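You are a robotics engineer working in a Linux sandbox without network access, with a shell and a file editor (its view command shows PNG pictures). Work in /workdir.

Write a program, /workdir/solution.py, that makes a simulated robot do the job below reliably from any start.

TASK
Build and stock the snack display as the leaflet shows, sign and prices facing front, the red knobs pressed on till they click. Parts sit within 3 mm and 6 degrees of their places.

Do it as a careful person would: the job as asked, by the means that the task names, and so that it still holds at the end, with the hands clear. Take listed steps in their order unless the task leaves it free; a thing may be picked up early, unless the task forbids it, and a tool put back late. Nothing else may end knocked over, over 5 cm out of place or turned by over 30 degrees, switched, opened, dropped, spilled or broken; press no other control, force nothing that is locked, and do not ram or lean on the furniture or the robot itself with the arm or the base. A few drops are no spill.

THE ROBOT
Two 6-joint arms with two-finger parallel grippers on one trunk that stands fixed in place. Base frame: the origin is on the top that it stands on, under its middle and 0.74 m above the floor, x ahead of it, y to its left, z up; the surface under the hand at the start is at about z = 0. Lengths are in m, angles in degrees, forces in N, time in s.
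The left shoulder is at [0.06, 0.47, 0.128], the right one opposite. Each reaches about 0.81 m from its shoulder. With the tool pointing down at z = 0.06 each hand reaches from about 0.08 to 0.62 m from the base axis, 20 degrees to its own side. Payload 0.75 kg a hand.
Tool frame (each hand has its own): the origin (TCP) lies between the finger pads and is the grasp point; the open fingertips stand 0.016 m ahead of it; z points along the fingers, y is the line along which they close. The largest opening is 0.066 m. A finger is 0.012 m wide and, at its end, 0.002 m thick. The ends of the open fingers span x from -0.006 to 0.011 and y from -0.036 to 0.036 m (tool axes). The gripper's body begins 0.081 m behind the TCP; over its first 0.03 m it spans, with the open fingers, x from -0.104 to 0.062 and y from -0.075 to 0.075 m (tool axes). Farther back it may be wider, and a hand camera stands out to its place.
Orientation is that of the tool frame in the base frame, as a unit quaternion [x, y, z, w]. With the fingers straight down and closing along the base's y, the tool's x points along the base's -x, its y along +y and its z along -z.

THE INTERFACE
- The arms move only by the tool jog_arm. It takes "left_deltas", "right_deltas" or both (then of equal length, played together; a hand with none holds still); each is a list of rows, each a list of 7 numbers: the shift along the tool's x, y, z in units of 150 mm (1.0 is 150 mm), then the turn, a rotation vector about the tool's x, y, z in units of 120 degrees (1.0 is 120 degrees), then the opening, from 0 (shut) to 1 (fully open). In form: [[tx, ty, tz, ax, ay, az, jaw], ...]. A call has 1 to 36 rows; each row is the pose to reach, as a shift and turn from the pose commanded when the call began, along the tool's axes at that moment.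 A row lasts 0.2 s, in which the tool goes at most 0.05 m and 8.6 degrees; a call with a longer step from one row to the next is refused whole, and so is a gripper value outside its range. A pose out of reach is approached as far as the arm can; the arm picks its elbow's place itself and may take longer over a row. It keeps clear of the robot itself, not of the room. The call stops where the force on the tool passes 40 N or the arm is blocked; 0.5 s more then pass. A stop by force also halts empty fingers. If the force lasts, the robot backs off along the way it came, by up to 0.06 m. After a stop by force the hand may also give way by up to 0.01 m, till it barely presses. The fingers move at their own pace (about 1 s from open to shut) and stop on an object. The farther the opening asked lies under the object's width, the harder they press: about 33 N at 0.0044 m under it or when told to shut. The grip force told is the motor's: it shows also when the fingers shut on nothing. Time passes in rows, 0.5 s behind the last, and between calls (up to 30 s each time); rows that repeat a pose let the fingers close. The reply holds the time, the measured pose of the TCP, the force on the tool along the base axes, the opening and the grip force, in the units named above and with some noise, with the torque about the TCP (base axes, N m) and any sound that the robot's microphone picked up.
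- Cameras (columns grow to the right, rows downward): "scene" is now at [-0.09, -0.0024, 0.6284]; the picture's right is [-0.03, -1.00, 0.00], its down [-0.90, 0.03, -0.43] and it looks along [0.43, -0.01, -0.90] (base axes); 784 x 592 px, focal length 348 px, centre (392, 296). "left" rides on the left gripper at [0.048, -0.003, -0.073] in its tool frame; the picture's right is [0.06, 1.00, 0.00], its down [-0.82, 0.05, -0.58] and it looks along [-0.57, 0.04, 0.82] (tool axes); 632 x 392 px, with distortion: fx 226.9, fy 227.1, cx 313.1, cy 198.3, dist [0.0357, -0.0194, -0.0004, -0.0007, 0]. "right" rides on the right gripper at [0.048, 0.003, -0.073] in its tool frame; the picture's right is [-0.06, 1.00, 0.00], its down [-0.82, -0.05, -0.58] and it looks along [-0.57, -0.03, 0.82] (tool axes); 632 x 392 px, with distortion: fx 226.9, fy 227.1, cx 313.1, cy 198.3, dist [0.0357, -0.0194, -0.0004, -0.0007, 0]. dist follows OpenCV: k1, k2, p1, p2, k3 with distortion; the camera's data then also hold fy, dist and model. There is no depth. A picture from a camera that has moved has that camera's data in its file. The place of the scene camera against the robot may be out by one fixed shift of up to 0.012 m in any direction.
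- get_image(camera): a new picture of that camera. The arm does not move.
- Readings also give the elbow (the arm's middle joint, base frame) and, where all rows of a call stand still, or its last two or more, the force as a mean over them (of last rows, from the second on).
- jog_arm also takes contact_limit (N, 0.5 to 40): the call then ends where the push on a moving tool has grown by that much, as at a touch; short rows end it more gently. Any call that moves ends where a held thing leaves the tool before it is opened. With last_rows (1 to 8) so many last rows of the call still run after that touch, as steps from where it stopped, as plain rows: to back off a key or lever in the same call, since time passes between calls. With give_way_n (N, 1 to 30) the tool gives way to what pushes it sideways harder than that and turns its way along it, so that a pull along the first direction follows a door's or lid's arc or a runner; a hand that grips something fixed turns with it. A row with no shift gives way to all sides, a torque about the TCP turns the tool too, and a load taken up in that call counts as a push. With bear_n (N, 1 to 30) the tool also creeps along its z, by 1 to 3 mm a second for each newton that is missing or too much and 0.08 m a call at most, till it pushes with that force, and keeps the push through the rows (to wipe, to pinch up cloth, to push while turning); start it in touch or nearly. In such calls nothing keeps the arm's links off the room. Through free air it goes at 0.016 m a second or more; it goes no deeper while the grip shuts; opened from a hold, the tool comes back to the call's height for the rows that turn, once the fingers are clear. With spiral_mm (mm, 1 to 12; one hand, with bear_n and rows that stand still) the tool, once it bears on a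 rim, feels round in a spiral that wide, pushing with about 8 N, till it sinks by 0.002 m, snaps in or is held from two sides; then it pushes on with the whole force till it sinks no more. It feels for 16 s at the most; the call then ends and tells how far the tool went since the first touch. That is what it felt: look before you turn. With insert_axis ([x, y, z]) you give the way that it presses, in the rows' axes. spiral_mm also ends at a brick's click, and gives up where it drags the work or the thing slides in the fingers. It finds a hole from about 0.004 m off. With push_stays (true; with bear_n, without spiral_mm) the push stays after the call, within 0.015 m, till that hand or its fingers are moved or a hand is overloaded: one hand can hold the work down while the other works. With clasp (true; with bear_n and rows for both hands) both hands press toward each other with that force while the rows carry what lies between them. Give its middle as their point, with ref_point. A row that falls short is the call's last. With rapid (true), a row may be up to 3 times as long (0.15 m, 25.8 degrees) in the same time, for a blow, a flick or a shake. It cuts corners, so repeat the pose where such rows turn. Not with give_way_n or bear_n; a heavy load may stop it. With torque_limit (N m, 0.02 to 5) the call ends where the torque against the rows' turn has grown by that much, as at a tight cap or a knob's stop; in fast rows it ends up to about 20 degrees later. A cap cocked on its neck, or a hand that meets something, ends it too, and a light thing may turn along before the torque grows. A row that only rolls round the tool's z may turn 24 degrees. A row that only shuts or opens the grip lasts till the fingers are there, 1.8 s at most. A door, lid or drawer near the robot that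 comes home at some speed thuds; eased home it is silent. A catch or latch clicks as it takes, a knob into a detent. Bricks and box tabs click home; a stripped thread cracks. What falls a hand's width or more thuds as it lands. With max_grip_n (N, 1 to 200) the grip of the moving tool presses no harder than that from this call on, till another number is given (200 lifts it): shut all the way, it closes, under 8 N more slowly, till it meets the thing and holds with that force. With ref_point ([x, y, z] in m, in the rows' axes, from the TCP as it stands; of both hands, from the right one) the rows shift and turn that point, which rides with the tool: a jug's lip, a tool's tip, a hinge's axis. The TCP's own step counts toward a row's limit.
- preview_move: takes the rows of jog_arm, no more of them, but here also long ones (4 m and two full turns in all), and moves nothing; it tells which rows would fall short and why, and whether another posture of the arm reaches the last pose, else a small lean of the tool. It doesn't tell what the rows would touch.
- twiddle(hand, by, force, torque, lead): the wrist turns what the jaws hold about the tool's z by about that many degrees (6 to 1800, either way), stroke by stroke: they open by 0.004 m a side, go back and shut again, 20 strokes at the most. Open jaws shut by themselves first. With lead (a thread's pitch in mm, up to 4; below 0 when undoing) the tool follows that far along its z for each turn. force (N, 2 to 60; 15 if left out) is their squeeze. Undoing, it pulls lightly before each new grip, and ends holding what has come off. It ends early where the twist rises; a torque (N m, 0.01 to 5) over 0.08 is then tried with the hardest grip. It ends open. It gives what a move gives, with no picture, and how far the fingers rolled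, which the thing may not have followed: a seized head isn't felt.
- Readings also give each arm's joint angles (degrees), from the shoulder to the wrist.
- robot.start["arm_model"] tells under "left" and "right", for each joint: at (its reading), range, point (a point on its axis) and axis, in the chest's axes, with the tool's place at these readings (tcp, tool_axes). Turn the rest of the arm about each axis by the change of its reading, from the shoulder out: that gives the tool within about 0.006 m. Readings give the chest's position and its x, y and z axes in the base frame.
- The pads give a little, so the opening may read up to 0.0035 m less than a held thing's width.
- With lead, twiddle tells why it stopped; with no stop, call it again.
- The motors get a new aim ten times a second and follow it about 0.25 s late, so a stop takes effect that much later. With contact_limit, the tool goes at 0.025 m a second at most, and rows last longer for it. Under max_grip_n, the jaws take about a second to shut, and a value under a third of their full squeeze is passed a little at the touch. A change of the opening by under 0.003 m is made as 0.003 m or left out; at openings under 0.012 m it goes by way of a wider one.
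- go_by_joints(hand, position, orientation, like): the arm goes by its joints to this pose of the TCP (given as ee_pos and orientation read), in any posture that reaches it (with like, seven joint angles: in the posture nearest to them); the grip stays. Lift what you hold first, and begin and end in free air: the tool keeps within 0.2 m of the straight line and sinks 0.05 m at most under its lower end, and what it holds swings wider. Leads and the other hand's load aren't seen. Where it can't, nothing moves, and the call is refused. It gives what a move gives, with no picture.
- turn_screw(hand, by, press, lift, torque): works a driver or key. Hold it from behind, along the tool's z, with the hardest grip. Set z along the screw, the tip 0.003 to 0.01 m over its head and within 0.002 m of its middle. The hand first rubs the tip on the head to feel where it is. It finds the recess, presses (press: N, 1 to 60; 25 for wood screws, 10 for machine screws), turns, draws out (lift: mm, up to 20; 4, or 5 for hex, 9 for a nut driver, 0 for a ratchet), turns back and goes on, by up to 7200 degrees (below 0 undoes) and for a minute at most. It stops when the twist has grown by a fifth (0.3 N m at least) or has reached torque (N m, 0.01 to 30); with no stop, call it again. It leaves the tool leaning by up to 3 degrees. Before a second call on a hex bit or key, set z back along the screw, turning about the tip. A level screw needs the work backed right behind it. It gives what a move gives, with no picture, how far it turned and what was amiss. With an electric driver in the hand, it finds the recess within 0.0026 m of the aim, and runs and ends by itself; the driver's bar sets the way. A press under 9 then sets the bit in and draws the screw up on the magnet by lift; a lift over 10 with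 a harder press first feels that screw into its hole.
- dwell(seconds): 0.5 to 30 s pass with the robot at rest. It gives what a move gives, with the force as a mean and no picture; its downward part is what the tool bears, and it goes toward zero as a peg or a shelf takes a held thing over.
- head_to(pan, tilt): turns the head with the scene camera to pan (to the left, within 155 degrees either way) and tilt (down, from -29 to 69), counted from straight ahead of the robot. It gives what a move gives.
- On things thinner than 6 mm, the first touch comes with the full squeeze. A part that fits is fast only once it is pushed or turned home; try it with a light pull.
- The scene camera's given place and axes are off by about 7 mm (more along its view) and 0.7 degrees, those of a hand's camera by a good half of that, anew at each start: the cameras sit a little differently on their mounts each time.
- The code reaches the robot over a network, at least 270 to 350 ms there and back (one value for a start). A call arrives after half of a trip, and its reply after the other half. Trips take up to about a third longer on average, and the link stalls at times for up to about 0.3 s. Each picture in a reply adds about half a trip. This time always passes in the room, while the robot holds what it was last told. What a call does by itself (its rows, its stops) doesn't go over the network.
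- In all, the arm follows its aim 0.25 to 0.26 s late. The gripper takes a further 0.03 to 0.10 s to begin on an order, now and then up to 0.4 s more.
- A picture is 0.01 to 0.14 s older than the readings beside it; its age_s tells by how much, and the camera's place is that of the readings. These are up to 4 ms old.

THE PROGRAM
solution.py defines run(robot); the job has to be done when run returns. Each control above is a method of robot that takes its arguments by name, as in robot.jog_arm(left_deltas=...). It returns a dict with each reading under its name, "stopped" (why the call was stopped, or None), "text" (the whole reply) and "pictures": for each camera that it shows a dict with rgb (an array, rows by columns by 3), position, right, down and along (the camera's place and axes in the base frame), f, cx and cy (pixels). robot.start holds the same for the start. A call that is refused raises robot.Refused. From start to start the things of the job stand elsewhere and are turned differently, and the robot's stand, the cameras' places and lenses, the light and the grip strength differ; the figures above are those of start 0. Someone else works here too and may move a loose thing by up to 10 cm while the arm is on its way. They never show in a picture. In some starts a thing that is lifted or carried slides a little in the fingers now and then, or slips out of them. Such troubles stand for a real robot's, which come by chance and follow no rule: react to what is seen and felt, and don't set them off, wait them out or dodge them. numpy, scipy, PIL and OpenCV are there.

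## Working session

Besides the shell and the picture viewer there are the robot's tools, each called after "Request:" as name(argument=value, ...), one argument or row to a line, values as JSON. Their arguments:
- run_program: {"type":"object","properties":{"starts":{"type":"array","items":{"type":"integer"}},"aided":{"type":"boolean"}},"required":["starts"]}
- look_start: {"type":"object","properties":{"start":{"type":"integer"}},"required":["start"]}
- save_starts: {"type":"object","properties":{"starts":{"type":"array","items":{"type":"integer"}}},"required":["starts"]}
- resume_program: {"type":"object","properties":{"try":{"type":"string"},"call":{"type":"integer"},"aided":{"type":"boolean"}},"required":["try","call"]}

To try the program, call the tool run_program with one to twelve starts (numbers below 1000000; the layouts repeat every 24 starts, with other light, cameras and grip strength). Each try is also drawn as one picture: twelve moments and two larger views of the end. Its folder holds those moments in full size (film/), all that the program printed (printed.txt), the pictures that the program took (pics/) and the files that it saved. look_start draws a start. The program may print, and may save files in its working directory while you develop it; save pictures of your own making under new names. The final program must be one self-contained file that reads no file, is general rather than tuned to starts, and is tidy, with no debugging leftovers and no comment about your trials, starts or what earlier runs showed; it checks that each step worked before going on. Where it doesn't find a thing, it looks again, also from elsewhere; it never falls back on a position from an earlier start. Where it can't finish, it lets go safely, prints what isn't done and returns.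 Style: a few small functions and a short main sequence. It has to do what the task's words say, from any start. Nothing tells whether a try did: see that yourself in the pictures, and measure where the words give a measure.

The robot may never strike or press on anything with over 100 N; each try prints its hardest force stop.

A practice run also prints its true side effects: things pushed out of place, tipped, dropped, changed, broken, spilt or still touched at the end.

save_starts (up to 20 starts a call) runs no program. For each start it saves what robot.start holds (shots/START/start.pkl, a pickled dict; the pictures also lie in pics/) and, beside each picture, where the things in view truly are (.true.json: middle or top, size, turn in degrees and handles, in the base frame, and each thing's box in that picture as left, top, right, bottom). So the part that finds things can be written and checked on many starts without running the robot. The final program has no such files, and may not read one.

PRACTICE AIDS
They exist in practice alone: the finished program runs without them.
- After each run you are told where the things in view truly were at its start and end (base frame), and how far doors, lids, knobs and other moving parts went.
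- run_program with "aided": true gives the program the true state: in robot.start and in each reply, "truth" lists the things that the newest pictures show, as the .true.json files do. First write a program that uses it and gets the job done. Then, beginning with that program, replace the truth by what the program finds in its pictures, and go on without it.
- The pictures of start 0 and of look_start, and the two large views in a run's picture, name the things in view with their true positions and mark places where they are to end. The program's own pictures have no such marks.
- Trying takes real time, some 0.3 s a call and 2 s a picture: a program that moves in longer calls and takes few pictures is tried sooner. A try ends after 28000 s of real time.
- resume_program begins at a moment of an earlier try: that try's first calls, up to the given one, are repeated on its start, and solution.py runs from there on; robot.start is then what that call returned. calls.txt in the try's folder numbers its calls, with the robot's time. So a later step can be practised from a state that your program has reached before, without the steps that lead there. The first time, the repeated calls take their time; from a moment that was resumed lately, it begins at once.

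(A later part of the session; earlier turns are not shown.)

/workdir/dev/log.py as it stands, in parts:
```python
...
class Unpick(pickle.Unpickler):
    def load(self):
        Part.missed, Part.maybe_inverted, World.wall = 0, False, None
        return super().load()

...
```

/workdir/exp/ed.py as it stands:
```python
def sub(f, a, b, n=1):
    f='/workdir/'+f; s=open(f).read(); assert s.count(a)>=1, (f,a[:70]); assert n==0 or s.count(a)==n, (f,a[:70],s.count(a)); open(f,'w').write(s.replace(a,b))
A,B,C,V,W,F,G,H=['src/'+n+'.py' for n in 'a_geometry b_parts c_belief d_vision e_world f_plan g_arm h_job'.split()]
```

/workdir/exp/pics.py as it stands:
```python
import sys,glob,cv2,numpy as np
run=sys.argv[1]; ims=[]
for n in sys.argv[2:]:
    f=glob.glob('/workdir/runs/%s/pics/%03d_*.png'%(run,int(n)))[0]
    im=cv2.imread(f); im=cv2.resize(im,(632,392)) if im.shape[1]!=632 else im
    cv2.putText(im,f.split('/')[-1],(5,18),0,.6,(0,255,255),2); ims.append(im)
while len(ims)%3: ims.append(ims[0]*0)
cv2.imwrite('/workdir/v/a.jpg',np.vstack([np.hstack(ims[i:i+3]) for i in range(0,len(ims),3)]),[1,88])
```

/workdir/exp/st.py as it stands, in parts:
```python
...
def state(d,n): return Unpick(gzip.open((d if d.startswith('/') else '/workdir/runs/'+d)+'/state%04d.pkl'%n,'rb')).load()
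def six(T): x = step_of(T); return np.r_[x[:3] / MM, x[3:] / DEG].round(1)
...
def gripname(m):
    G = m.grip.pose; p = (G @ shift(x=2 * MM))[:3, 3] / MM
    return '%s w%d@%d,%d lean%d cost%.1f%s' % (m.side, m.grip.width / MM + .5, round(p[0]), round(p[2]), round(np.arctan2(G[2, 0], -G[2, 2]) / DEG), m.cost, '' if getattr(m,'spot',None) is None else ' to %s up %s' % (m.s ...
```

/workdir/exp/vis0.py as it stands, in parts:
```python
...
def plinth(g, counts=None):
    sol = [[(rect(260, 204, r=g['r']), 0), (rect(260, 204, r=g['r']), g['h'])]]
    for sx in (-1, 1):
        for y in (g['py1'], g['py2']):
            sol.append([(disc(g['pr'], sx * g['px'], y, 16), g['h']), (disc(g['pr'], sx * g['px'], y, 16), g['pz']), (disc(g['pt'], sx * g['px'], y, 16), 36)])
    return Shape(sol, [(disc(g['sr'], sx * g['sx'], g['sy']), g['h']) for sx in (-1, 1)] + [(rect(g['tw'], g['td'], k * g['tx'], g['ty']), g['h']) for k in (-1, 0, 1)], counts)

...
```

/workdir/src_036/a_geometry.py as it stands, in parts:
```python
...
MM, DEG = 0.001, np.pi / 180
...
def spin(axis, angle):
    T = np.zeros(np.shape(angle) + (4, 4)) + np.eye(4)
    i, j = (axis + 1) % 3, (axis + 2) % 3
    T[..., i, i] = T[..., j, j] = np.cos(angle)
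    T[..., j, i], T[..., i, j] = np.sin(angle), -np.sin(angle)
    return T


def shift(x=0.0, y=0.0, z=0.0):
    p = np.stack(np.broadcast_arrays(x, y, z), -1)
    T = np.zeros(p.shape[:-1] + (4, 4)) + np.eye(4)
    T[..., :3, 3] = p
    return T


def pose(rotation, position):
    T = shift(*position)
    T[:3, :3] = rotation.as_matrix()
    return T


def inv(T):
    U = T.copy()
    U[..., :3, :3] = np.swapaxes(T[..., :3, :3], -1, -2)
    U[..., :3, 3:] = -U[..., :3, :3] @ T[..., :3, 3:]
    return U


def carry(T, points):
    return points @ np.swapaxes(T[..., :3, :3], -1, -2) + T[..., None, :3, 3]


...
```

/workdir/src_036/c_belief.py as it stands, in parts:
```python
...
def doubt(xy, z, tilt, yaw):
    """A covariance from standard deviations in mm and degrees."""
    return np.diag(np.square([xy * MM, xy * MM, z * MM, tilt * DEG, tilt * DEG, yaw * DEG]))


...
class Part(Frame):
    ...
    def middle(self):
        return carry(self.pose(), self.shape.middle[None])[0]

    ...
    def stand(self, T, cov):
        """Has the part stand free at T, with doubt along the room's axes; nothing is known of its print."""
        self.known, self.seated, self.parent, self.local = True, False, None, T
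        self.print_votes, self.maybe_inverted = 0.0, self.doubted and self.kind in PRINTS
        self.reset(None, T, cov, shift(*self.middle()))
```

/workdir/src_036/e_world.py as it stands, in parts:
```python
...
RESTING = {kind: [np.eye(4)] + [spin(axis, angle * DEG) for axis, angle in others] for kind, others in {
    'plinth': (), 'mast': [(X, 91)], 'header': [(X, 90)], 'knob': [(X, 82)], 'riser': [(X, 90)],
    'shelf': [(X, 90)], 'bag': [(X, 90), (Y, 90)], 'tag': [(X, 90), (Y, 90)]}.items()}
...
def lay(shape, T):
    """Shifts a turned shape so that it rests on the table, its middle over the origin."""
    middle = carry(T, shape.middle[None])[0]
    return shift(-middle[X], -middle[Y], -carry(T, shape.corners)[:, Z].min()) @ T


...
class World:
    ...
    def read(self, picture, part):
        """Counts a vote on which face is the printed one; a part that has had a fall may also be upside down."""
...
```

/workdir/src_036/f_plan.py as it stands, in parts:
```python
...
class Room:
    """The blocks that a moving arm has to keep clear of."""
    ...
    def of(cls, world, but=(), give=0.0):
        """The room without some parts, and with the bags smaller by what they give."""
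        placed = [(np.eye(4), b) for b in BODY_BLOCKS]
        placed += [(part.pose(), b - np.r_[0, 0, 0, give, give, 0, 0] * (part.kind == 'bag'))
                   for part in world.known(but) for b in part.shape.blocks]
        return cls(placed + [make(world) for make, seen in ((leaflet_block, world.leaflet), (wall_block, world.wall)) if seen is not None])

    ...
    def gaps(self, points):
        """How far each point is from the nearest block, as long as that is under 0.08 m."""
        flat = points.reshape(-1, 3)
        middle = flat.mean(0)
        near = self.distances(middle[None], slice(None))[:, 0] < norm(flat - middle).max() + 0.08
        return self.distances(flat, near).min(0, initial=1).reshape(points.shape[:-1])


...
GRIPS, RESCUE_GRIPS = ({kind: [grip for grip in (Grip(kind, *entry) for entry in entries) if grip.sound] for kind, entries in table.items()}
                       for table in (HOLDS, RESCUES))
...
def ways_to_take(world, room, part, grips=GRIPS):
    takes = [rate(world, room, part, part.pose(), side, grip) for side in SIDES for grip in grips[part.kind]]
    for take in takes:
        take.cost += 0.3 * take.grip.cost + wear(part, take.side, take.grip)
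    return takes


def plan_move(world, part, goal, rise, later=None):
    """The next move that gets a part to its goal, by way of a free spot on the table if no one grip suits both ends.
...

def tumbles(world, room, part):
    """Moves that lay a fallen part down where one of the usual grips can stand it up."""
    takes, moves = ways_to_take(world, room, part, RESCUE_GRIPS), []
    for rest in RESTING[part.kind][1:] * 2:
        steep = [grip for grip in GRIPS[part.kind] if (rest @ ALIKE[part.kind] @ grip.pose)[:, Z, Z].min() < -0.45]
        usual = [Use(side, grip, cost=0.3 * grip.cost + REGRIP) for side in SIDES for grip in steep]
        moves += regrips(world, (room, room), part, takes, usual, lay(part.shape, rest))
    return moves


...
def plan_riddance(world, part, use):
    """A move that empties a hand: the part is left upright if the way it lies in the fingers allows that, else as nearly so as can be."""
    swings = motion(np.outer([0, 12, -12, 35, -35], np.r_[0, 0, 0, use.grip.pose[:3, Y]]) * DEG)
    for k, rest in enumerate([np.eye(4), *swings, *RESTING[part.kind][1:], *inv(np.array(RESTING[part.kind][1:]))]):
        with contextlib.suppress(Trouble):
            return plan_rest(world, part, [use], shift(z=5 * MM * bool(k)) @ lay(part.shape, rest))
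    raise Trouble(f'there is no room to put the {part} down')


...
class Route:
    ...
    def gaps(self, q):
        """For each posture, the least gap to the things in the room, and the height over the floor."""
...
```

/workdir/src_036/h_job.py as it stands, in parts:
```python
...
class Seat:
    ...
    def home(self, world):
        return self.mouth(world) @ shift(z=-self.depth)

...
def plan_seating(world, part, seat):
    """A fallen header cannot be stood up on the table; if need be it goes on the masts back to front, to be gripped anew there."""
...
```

View /workdir/runs/036_start116/film.png

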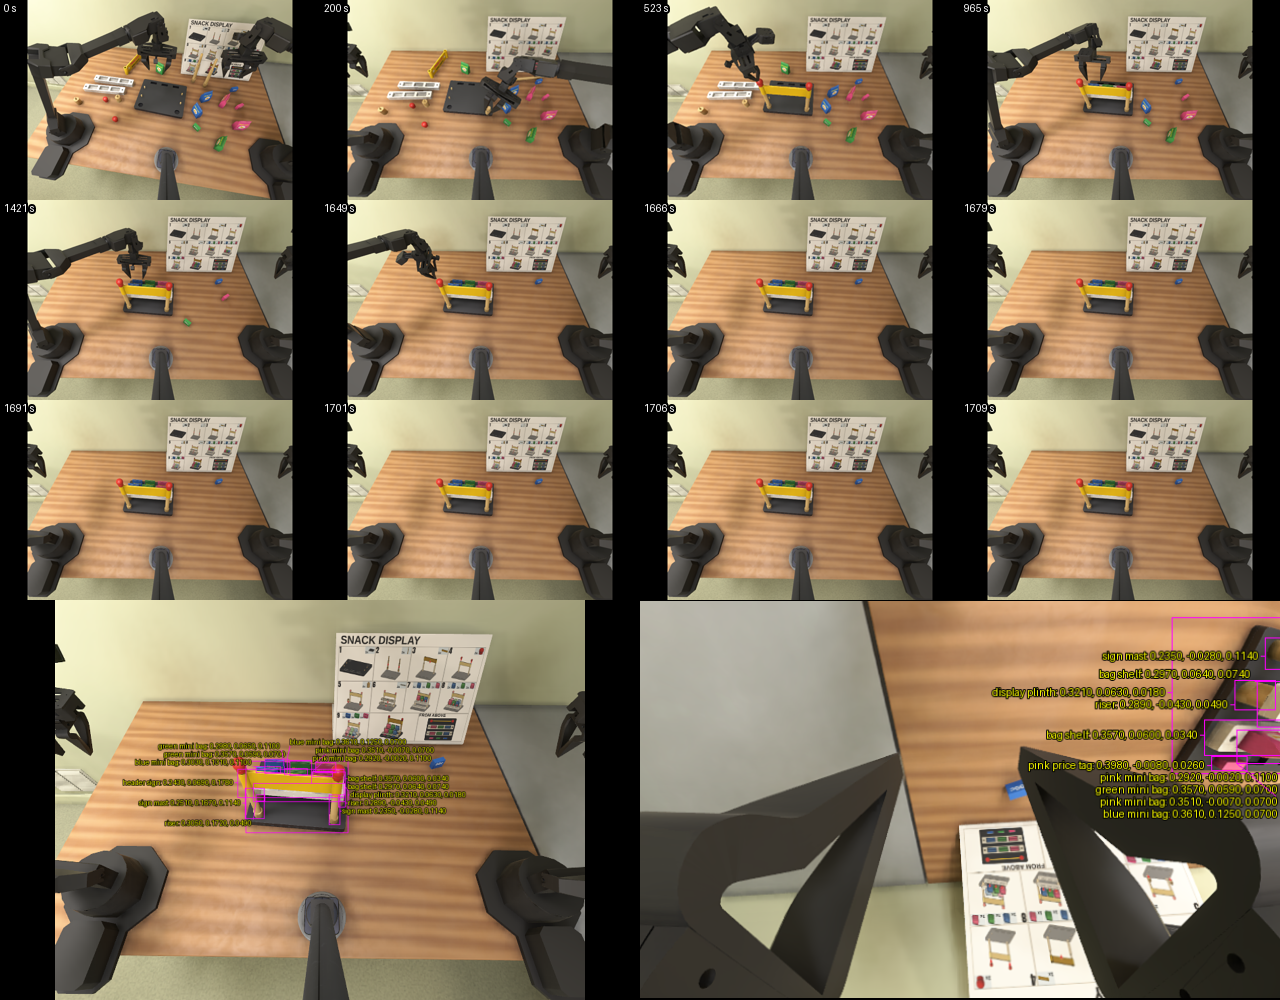

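View /workdir/v/a.jpg

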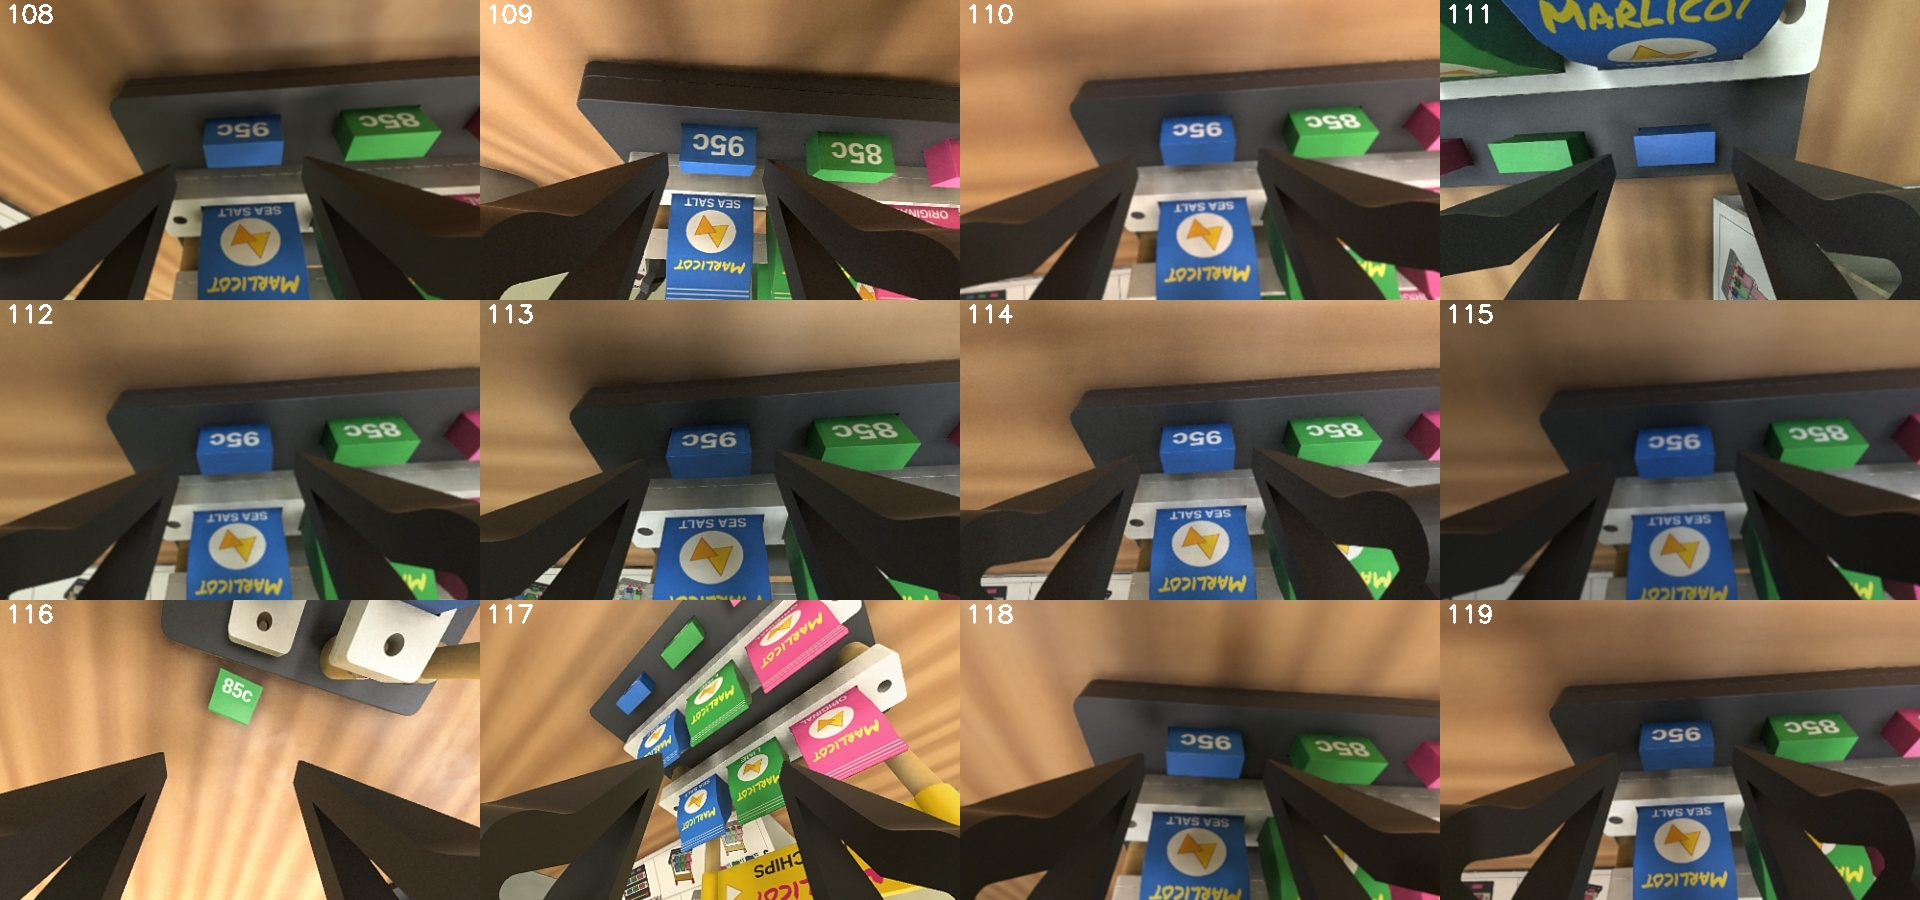

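View /workdir/v/b.jpg

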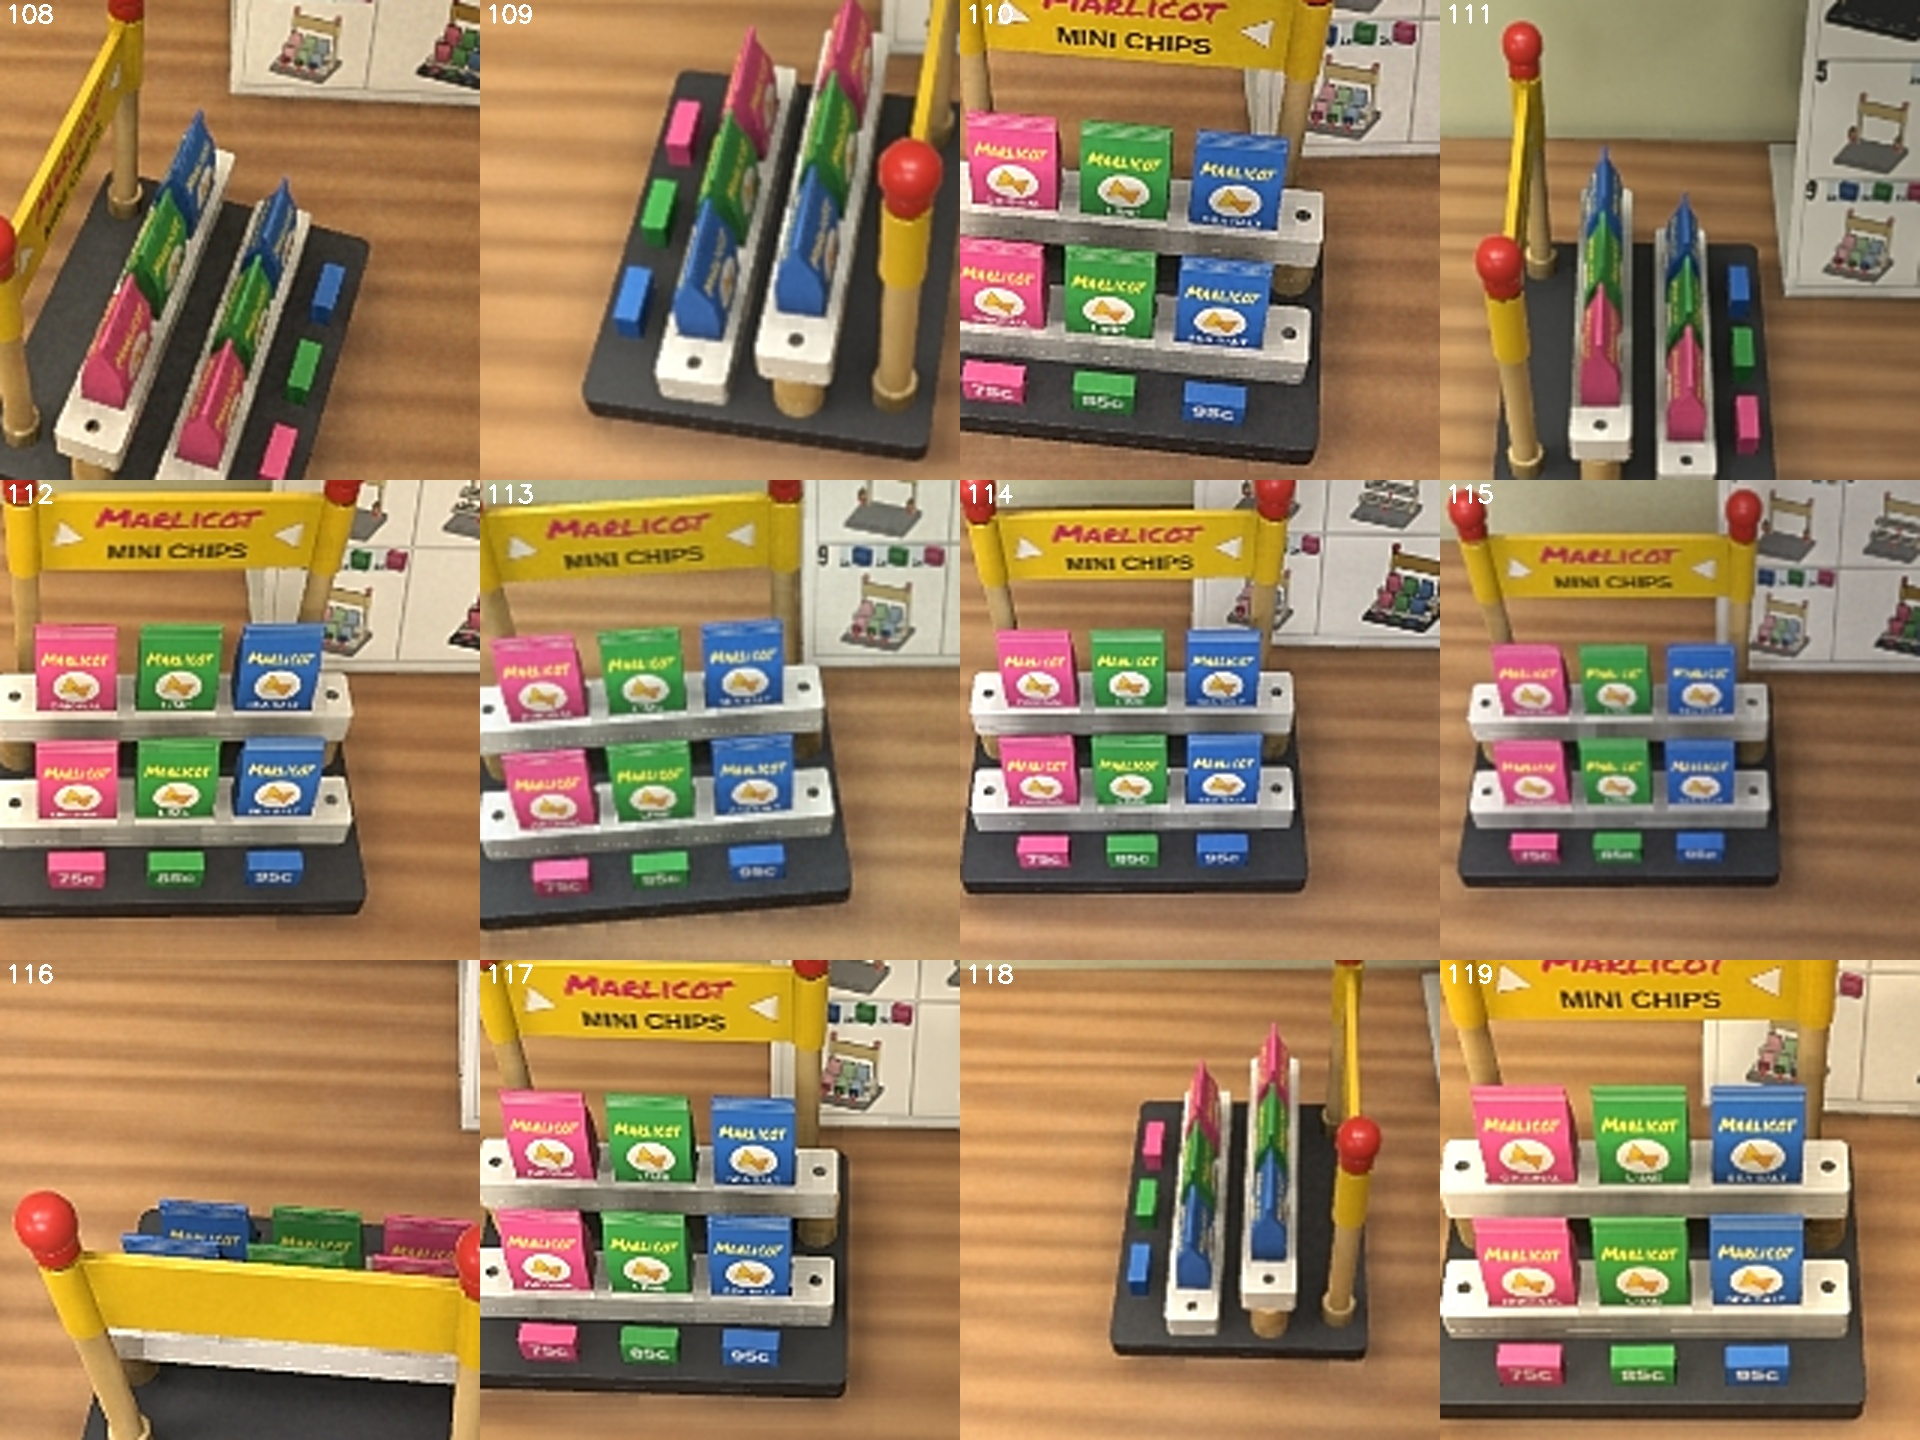

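```bash
cd /workdir && export OMP_NUM_THREADS=1; grep "=====" runs/032_start92/log.txt | tail -4; sed -n 14,24p src/e_world.py; sed -n 92,124p src/b_parts.py; cat exp/lying.py | head -30; cat exp/knob96.py | head -30
```

```text
 526 1062.5 ===== lower blue bag
 568 1147.8 ===== pink tag
 615 1236.8 ===== green tag
 663 1330.6 ===== blue tag
BODY_BLOCKS = np.array([post(45, 0, 30), post(38, 0, 700)]
                       + [b for s in (-1, 1)
                          for b in (post(101, 0, 75, 60, s * 470), post(70, 0, 165, 60, s * 470), block(160, 110, 0, 60, -70, s * 470))])
RESTING = {kind: [np.eye(4)] + [spin(axis, angle * DEG) for axis, angle in others] for kind, others in {
    'plinth': (), 'mast': [(X, 91)], 'header': [(X, 90)], 'knob': [(X, 82)], 'riser': [(X, 90)],
    'shelf': [(X, 90)], 'bag': [(X, 90), (Y, 90)], 'tag': [(X, 90), (Y, 90)]}.items()}


# Half the thickness, a printed and a bare patch (x and z, mm) of the front, and the mix of colours that the ink raises.
PRINTS = {'tag': (7, (np.r_[-11:12:2], (18, 20, 22, 24)), (np.r_[-11:12:2], (7, 9, 11))),
          'header': (3, (np.r_[-44:45:4], (37, 40, 43, 46)), (np.r_[-80:-61:3, 62:81:3], (41, 44, 47)))}
COLUMNS = {'pink': -PITCH, 'green': 0, 'blue': PITCH}
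SHAPES = {
    'plinth': Shape([prism(rect(260, 204, radius=8), 2, PLATE)] + [lathe([(4, PLATE), (4, 33.5), (2.9, 36)], *at) for at in PEGS],
                    [(disc(12.6, s * MAST_X, MAST_Y), PLATE) for s in (-1, 1)]
                    + [(rect(37.2, 15.2, x, TAG_ROW), PLATE) for x in COLUMNS.values()],
                    [block(260, 204, 0, PLATE)] + [post(4, PLATE, 36, *at) for at in PEGS], turns=1, tan=range(1, 5)),
    'mast': Shape([lathe([(12, 0), (12, 29)]), lathe([(9, 29), (9, 142.5)]), lathe([(6, 142.5), (6, 208)])], (),
                  [post(12, 0, 29), post(9, 29, 143), post(6, 143, 208)], turns=0),
    'header': Shape([prism(disc(11, s * MAST_X), 0, 55) for s in (-1, 1)] + [prism(rect(180, 6), 0, 55)],
                    [(disc(6.6, s * MAST_X), 55) for s in (-1, 1)],
                    [post(11, 0, 55, s * MAST_X) for s in (-1, 1)] + [block(180, 6, 0, 55)]),
    'knob': Shape([lathe([(11, 0), (11, 11)]), ball(13.5, 32)], (), [post(13.5, 0, 32)], turns=0),
    'riser': Shape([lathe([(14, 0), (14, 40)]), lathe([(4, 40), (4, 51.5), (2.9, 54)])], (), [post(14, 0, 40), post(4, 40, 54)], turns=0),
    'shelf': Shape([prism(rect(240, 40, radius=4), 0, 24)],
                   [(disc(4.4, s * PEG_X, corners=12), 24) for s in (-1, 1)] + [(rect(53.2, 27.2, x), 24) for x in COLUMNS.values()],
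                   [block(240, 40, 0, 24)]),
    'bag': bag(),
    'tag': Shape([prism(rect(36, 14), 0, 32)], (), [block(36, 14, 0, 32)]),
}
KIT = ([('plinth', 'black')] + [('header', 'yellow')] + 2 * [('shelf', 'white')] + [('bag', c) for c in COLUMNS for _ in (0, 1)]
       + [('tag', c) for c in COLUMNS] + 2 * [('knob', 'red')] + 2 * [('mast', 'tan')] + 2 * [('riser', 'tan')])


@functools.lru_cache(maxsize=8)
def fingers(width, whole=False):
    """The two fingers in the tool's axes, with or without their roots; only the edges that stand out against the room are kept."""
    tip, root = ((-24.2, 23.3, 6.6, 28, -50), (0.1, 10.3, 0, 2, 15.7)), ((-29, 32, 7, 33, -72), (-24.2, 29, 6.6, 31, -48))
    shape = Shape([[(rect(b - a, outer - inner, (a + b) / 2, s * (width / MM + inner + outer) / 2), z)
                    for a, b, inner, outer, z in sections]
                   for s in (-1, 1) for sections in (tip, root)[:1 + whole]], blocks=[block(20, 20, -50, 16)])
    shape.sharp[:] = False
    shape.normals[shape.points[:, Z] < np.where(shape.points[:, X] < 0, -48, -20) * MM] = 0
    return shape
"""can fallen parts be taken and brought on?"""
exec(open('/workdir/exp/st.py').read())
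job=state('028_start60',sorted(int(f[-8:-4]) for f in glob.glob('/workdir/runs/028_start60/state*.pkl'))[-1]); w=job.world; rng=np.random.default_rng(0)
print('plinth',w.plinth.middle())
for kind in sys.argv[1:] or list(RESTING)[1:]:
    seat=[s for s in job.seats if s.kind==kind][-1]; a=seat.part or next(filter(seat.takes,w.parts)); keep=(a.parent,a.local.copy(),a.seated)
    hidden=[s.part for s in job.seats[job.seats.index(seat)+1:] if s.part]
    for h in hidden: h.known=False
    for R in RESTING[kind][1:]:
        out=[]
        for k in range(6):
            spots=free_spots(w,[Room.of(w,[a])],a,lay(a.shape,R)); a.doubted=False
            a.stand(spots[rng.integers(len(spots))],doubt(1,1,1,1)); chain=''; t0=time.time()
            for _ in range(4):
                try: m=plan_move(w,a,seat.home(w),seat.depth+8*MM)
                except Trouble as t: chain+='X'; break
                if m.spot is None: chain+='S'; break
                chain+='u' if m.spot[2,2]>.9 else 't'; a.stand(m.spot,doubt(1,1,1,1))
            out.append('%s(%.0fs)'%(chain,time.time()-t0))
        print(kind,R[2,:3].round(1),*out,flush=True)
    a.parent,a.local,a.seated=keep
    for h in hidden: h.known=True
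exec(open('/workdir/exp/lean96.py').read().split("if __name__")[0])
r,j=base(); w=j.world
k=[p for p in w.parts if p.kind=='knob' and not p.seated][0]; k.known=False; k.doubted=True
r.n=346; j.glance()
for n in (315,317,320,322):
    r.n=n; p=j.snap('right'); m=w.track(p,[k]).get(k) or 0; m=detect(w,p,k,max(.45,m+.03)) or m
    print(n,round(m,2),(k.middle()/MM).round(),k.pose()[:3,Z].round(2))
print(six(w.plinth.pose()), w.leaflet is not None, w.wall is not None and wall_block(w)[0][0,3])
with gzip.open('/tmp/k96.pkl','wb') as f: j.robot=None; [setattr(a,'robot',None) for a in j.arms.values()]; Pick(f).dump(j)
```

```bash
cd /workdir && export OMP_NUM_THREADS=1; head -5 exp/lib.py; cat > exp/tag116.py <<'E'
exec(open('/workdir/exp/st.py').read())
job=state('032_start92',615); w=job.world
seat=[s for s in job.seats if s.name=='green tag'][0]; a=next(filter(seat.takes,w.parts))
print('plinth',six(w.plinth.pose()))
# lying face up, top towards the plinth
for turn in (169,-11):
    T=spin(Z,turn*DEG)@lay(a.shape,spin(X,-90*DEG)); T=shift(*(np.array([.374,.214,.007])-carry(T,a.shape.middle[None])[0]))@T
    a.stand(T,doubt(1,1,1,1)); a.doubted=False; a.maybe_inverted=False
    print(turn,'top points',T[:3,Z].round(2),'rel',six(inv(w.plinth.pose())@shift(*a.middle()))[:3])
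    room=Room.of(w,[a])
    for name,G in (('usual',GRIPS),('rescue',RESCUE_GRIPS)):
        ts=sorted(ways_to_take(w,room,a,G),key=lambda t:t.cost)
        print(name,[gripname(t) for t in ts[:5] if np.isfinite(t.cost)])
    for k in range(2):
        t0=time.time()
        try: print(gripname(plan_move(w,a,seat.home(w),seat.depth+8*MM)),time.time()-t0)
        except Trouble as t: print(t,time.time()-t0)
E
python exp/tag116.py
```

```text
import json,glob,pickle,time,sys
for f in sorted(glob.glob('/workdir/src/[a-y]_*.py')): exec(compile(open(f).read(),f,'exec'))
np.set_printoptions(suppress=True,linewidth=200,precision=2)
def kind_of(n):
    k='shelf' if 'shelf' in n else 'knob' if 'knob' in n else [k for k in SHAPES if k in n][0]
plinth [320.6  61.7  -0.6   0.    0.   85.2]
169 top points [-0.19 -0.98  0.  ] rel [156.3 -40.4   7.6]
usual []
rescue ['left w36@0,13 lean105 cost3.2', 'left w36@0,10 lean120 cost3.5', 'left w36@0,13 lean-105 cost3.8']
no hand can take the green tag any further 3.1659750938415527
no hand can take the green tag any further 2.890685796737671
-11 top points [0.19 0.98 0.  ] rel [156.3 -40.4   7.6]
usual ['left w36@0,29 lean-60 cost1.9', 'left w36@0,30 lean-50 cost2.8']
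rescue ['left w36@0,22 lean-60 cost1.3', 'left w36@0,19 lean-75 cost1.6', 'left w36@0,19 lean75 cost3.2']
left w36@0,29 lean-60 cost7.7 to [0.58 0.35 0.  ] up [0. 0. 1.] 1.1938464641571045
left w36@0,29 lean-60 cost7.6 to [0.53 0.3  0.  ] up [0. 0. 1.] 1.0897173881530762
```

```bash
cd /workdir && export OMP_NUM_THREADS=1; python - <<'P'
exec(open('/workdir/exp/ed.py').read())
sub(F,'''    for rest in RESTING[part.kind][1:] * 2:
''','''    for rest in lying_poses(part):
''')
sub(F,'''def tumbles(world, room, part):''','''def lying_poses(part):
    """The ways in which a part can lie on the table, on either face."""
    return RESTING[part.kind][1:] + [inv(rest) for rest in RESTING[part.kind][1:]]


def tumbles(world, room, part):''')
sub(F,'''[np.eye(4), *swings, *RESTING[part.kind][1:], *inv(np.array(RESTING[part.kind][1:]))]''','''[np.eye(4), *swings, *lying_poses(part)]''')
P
python exp/tag116.py; cat > exp/near.py <<'E'
"""parts dropped near the display: does the planner get them home?"""
exec(open('/workdir/exp/st.py').read())
import re
N=int(os.environ.get('N',5))
for run in sys.argv[1].split(','):
    steps={m[2]:int(m[1]) for m in re.finditer(r'^ *(\d+) +[\d.]+ ===== (.*)$',open(f'/workdir/runs/{run}/log.txt').read(),re.M)}
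    for name in sys.argv[2:]:
        job=state(run,steps[name]); w=job.world; rng=np.random.default_rng(1); seat=[s for s in job.seats if s.name==name][0]; a=next(filter(seat.takes,w.parts))
        room=Room.of(w,[a]); out=[]; t0=time.time()
        while len(out)<N:
            rests=lying_poses(a); r=rng.integers(len(rests)); p=rng.uniform([-.19,-.165],[.19,.165])
            T=spin(Z,rng.uniform(0,6.3))@lay(a.shape,rests[r]); T=shift(*(carry(w.plinth.pose(),np.array([[*p,0]]))[0]-carry(T,a.shape.middle[None])[0])*[1,1,0])@T
            if room.gaps(carry(T,a.shape.outline)).min()<.002 or (abs(p)<[.13,.102]).all(): continue
            a.stand(T,doubt(1,1,1,1)); a.doubted=a.maybe_inverted=False; chain=''
            for _ in range(5):
                try: m=plan_seating(w,a,seat)
                except Trouble as t: chain+='X'; break
                if m.spot is None: chain+='S'; break
                chain+='u' if m.spot[2,2]>.9 else 't'; a.stand(m.spot,doubt(1,1,1,1))
            out.append(chain if chain[-1]=='S' else '%s(r%d %d,%d)'%(chain,r,*p*1000))
        print(run[-2:],round(six(w.plinth.pose())[5]),name,*out,'%.0fs'%(time.time()-t0),flush=True)
E
N=8 timeout 500 python exp/near.py 032_start92,032_start86,032_start87 "right mast" "right knob" "right riser" "lower pink bag" "green tag"
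```

```text
plinth [320.6  61.7  -0.6   0.    0.   85.2]
169 top points [-0.19 -0.98  0.  ] rel [156.3 -40.4   7.6]
usual []
rescue ['left w36@0,13 lean105 cost3.2', 'left w36@0,10 lean120 cost3.5', 'left w36@0,13 lean-105 cost3.8']
left w36@0,13 lean105 cost10.8 to [0.51 0.3  0.01] up [ 0. -1.  0.] 3.9585399627685547
left w36@0,13 lean105 cost10.8 to [0.48 0.3  0.01] up [ 0. -1.  0.] 4.308720350265503
-11 top points [0.19 0.98 0.  ] rel [156.3 -40.4   7.6]
usual ['left w36@0,29 lean-60 cost1.9', 'left w36@0,30 lean-50 cost2.8']
rescue ['left w36@0,22 lean-60 cost1.3', 'left w36@0,19 lean-75 cost1.6', 'left w36@0,19 lean75 cost3.2']
left w36@0,29 lean-60 cost7.6 to [0.51 0.29 0.  ] up [0. 0. 1.] 1.4611897468566895
left w36@0,29 lean-60 cost7.6 to [0.49 0.39 0.  ] up [0. 0. 1.] 1.4567620754241943
92 85 right mast S uS uS uS S S tS uS 35s
92 85 right knob S S tS S X(r1 -174,9) S tS X(r1 -6,130) 17s
92 85 right riser S tS tS tS X(r0 137,124) tS X(r1 -6,130) X(r1 -166,107) 27s
92 85 lower pink bag tuS S X(r0 -5,158) tuS tuS tuS X(r1 124,127) uS 35s
92 85 green tag tuS uS tuS tuS uS tuS uS tuS 32s
86 -96 right mast tS S S uS uS S X(r1 -27,-124) uS 29s
86 -96 right knob S X(r0 -17,-120) X(r0 -5,158) S tS S X(r0 137,124) X(r1 -6,130) 11s
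86 -96 right riser tS X(r0 -5,158) S tS S tS X(r1 -85,-162) X(r1 -6,130) 21s
86 -96 lower pink bag uS uS X(r0 -5,158) tuS uS tS tS X(r3 158,62) 30s
86 -96 green tag uS uS X(r0 -5,158) tuS tuS uS tuS uS 26s
87 0 right mast S S uS tuS uS uS uS S 28s
87 0 right knob S X(r0 -17,-120) tS X(r1 178,5) S tS S S 14s
87 0 right riser S tuS X(r1 178,5) S tuS S tuS S 18s
87 0 lower pink bag uS tuS X(r2 178,5) tuS tuS tuS uS uS 39s
87 0 green tag uS tuS X(r2 178,5) tuS uS uS tuS tuS 29s
```

```bash
cd /workdir && ls runs/036_start112 runs/036_start112/film; grep -v "jog_arm$\|get_image$" runs/036_start112/calls.txt | head; cat runs/036_start112/printed.txt; python - <<'P'
import json,glob
d='/workdir/runs/036_start112'
F=sorted(glob.glob(d+'/pics/*.png'),key=lambda f:int(f.split('/')[-1].split('_')[0]))
print(' '.join(f.split('/')[-1][:-4].replace('_left','L').replace('_right','R').replace('_scene','S') for f in F))
P
```

```text
runs/036_start112:
calls.txt
film
film.png
pics
printed.txt
solution.py

runs/036_start112/film:
00_0s.png
01_53s.png
02_158s.png
03_238s.png
04_374s.png
05_545s.png
06_724s.png
07_829s.png
08_973s.png
09_1145s.png
10_1446s.png
11_1449s.png
3 5.1 s head_to
Trouble: the left arm fell short (stopped in row 5 (left hand): the force on the tool passed its limit at 52 N (the readings are from after the stop); the commanded pose is now the measured one)
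The display is built and stocked.
000S 000L 000R 008S 011R 014R 018R 022L 025L 029L 034L 038R 041R 042S 046R 052R 056R 060R 067R 069R 073R 074S 080R 086R 088R 092R 094R 096R 102R 105R 108R 110R 116R 119R 121R 124R 125S 131L 133L 138L 141L 149L 155R 157R 162R 164R 167R 170R 172R 178R 180R 183R 186R 187S 192L 194L 199L 201L 205L 207L 209L 215L 222S 226L 228L 232L 235L 240L 244R 247R 251R 253R 256R 263R 269S 273L 275L 279L 283L 286L 288L 294L 296L 299L 300S 305R 307R 315R 318R 321R 327R 329R 333R 334S 338L 340L 344L 348L 351L 353L 355L 361L 363L 366L 367S 371L 373L 376S 378S 379S 382L 384L 389L 392L 395L 401L 404L 406L 408L 412L 414L 416L 421L 424L 427L 430L 436L 438L 441L 442S 447R 451R 453R 456R 458R 461R 463R 467R 473R 475R 478R 479S 483R 485R 489R 491R 494R 496R 498R 505R 508R 514R 516R 519R 520S 524R 526R 530R 532R 535R 541R 543R 547R 548S 552L 554L 558L 560L 566L 571R 578R 580R 583R 589R 592R 598R 601R 608R 610R 613R 614S 618R 622R 625R 628R 630R 632R 638R 640R 643R 644S 648R 653R 655R 658R 664R 666R 669R 670S 675R 677R 681R 683R 686R 688R 690R 696R 698R 701R 702S 706R 708R 715R 717R 720R 726R 728R 731R 732S 736R 738R 742R 744R 747R 753R 755R 758R 760S 761S 762S
```

View /workdir/runs/036_start112/film.png

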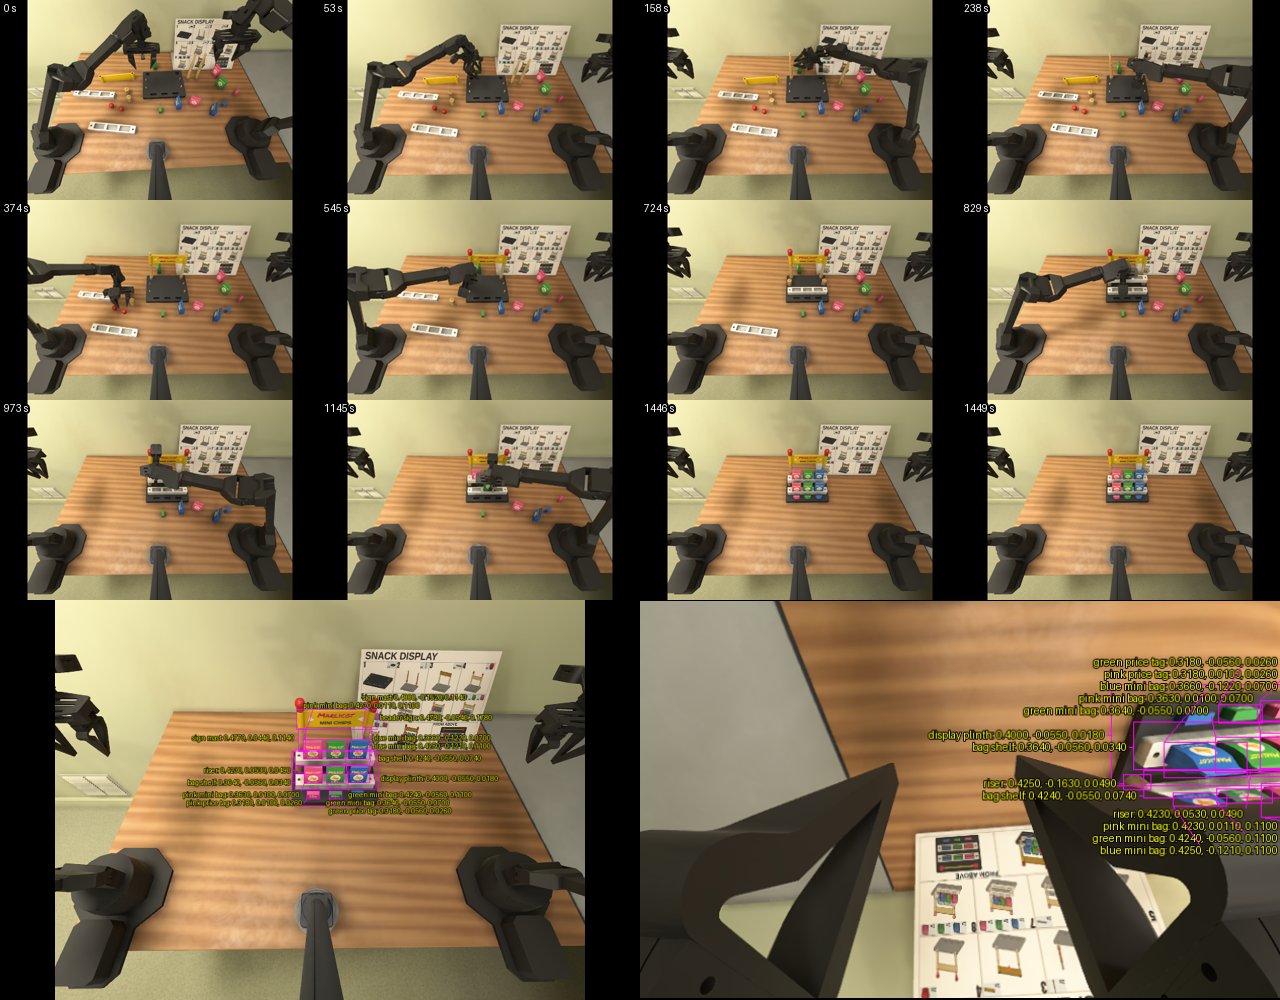

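```bash
cd /workdir && python exp/pics.py 036_start112 371 373 376 382 384 389; python - <<'P'
import json
for n in ('371_left','373_left','382_left','384_left'):
    d=json.load(open(f'/workdir/runs/036_start112/pics/{n}.json')); print(n,{k:d[k] for k in ('position','along','down') if k in d})
P
```

```text
371_left {'position': [0.1571, 0.1811, 0.1866], 'along': [0.1831, -0.059, -0.9813], 'down': [0.9682, -0.1627, 0.1904]}
373_left {'position': [0.1256, 0.1844, 0.128], 'along': [0.1666, -0.0449, -0.985], 'down': [0.9685, -0.1803, 0.172]}
382_left {'position': [0.1618, 0.1802, 0.1808], 'along': [0.1751, -0.0264, -0.9842], 'down': [0.9691, -0.1719, 0.177]}
384_left {'position': [0.1238, 0.1835, 0.1276], 'along': [0.1647, -0.0401, -0.9855], 'down': [0.9689, -0.1803, 0.1692]}
```

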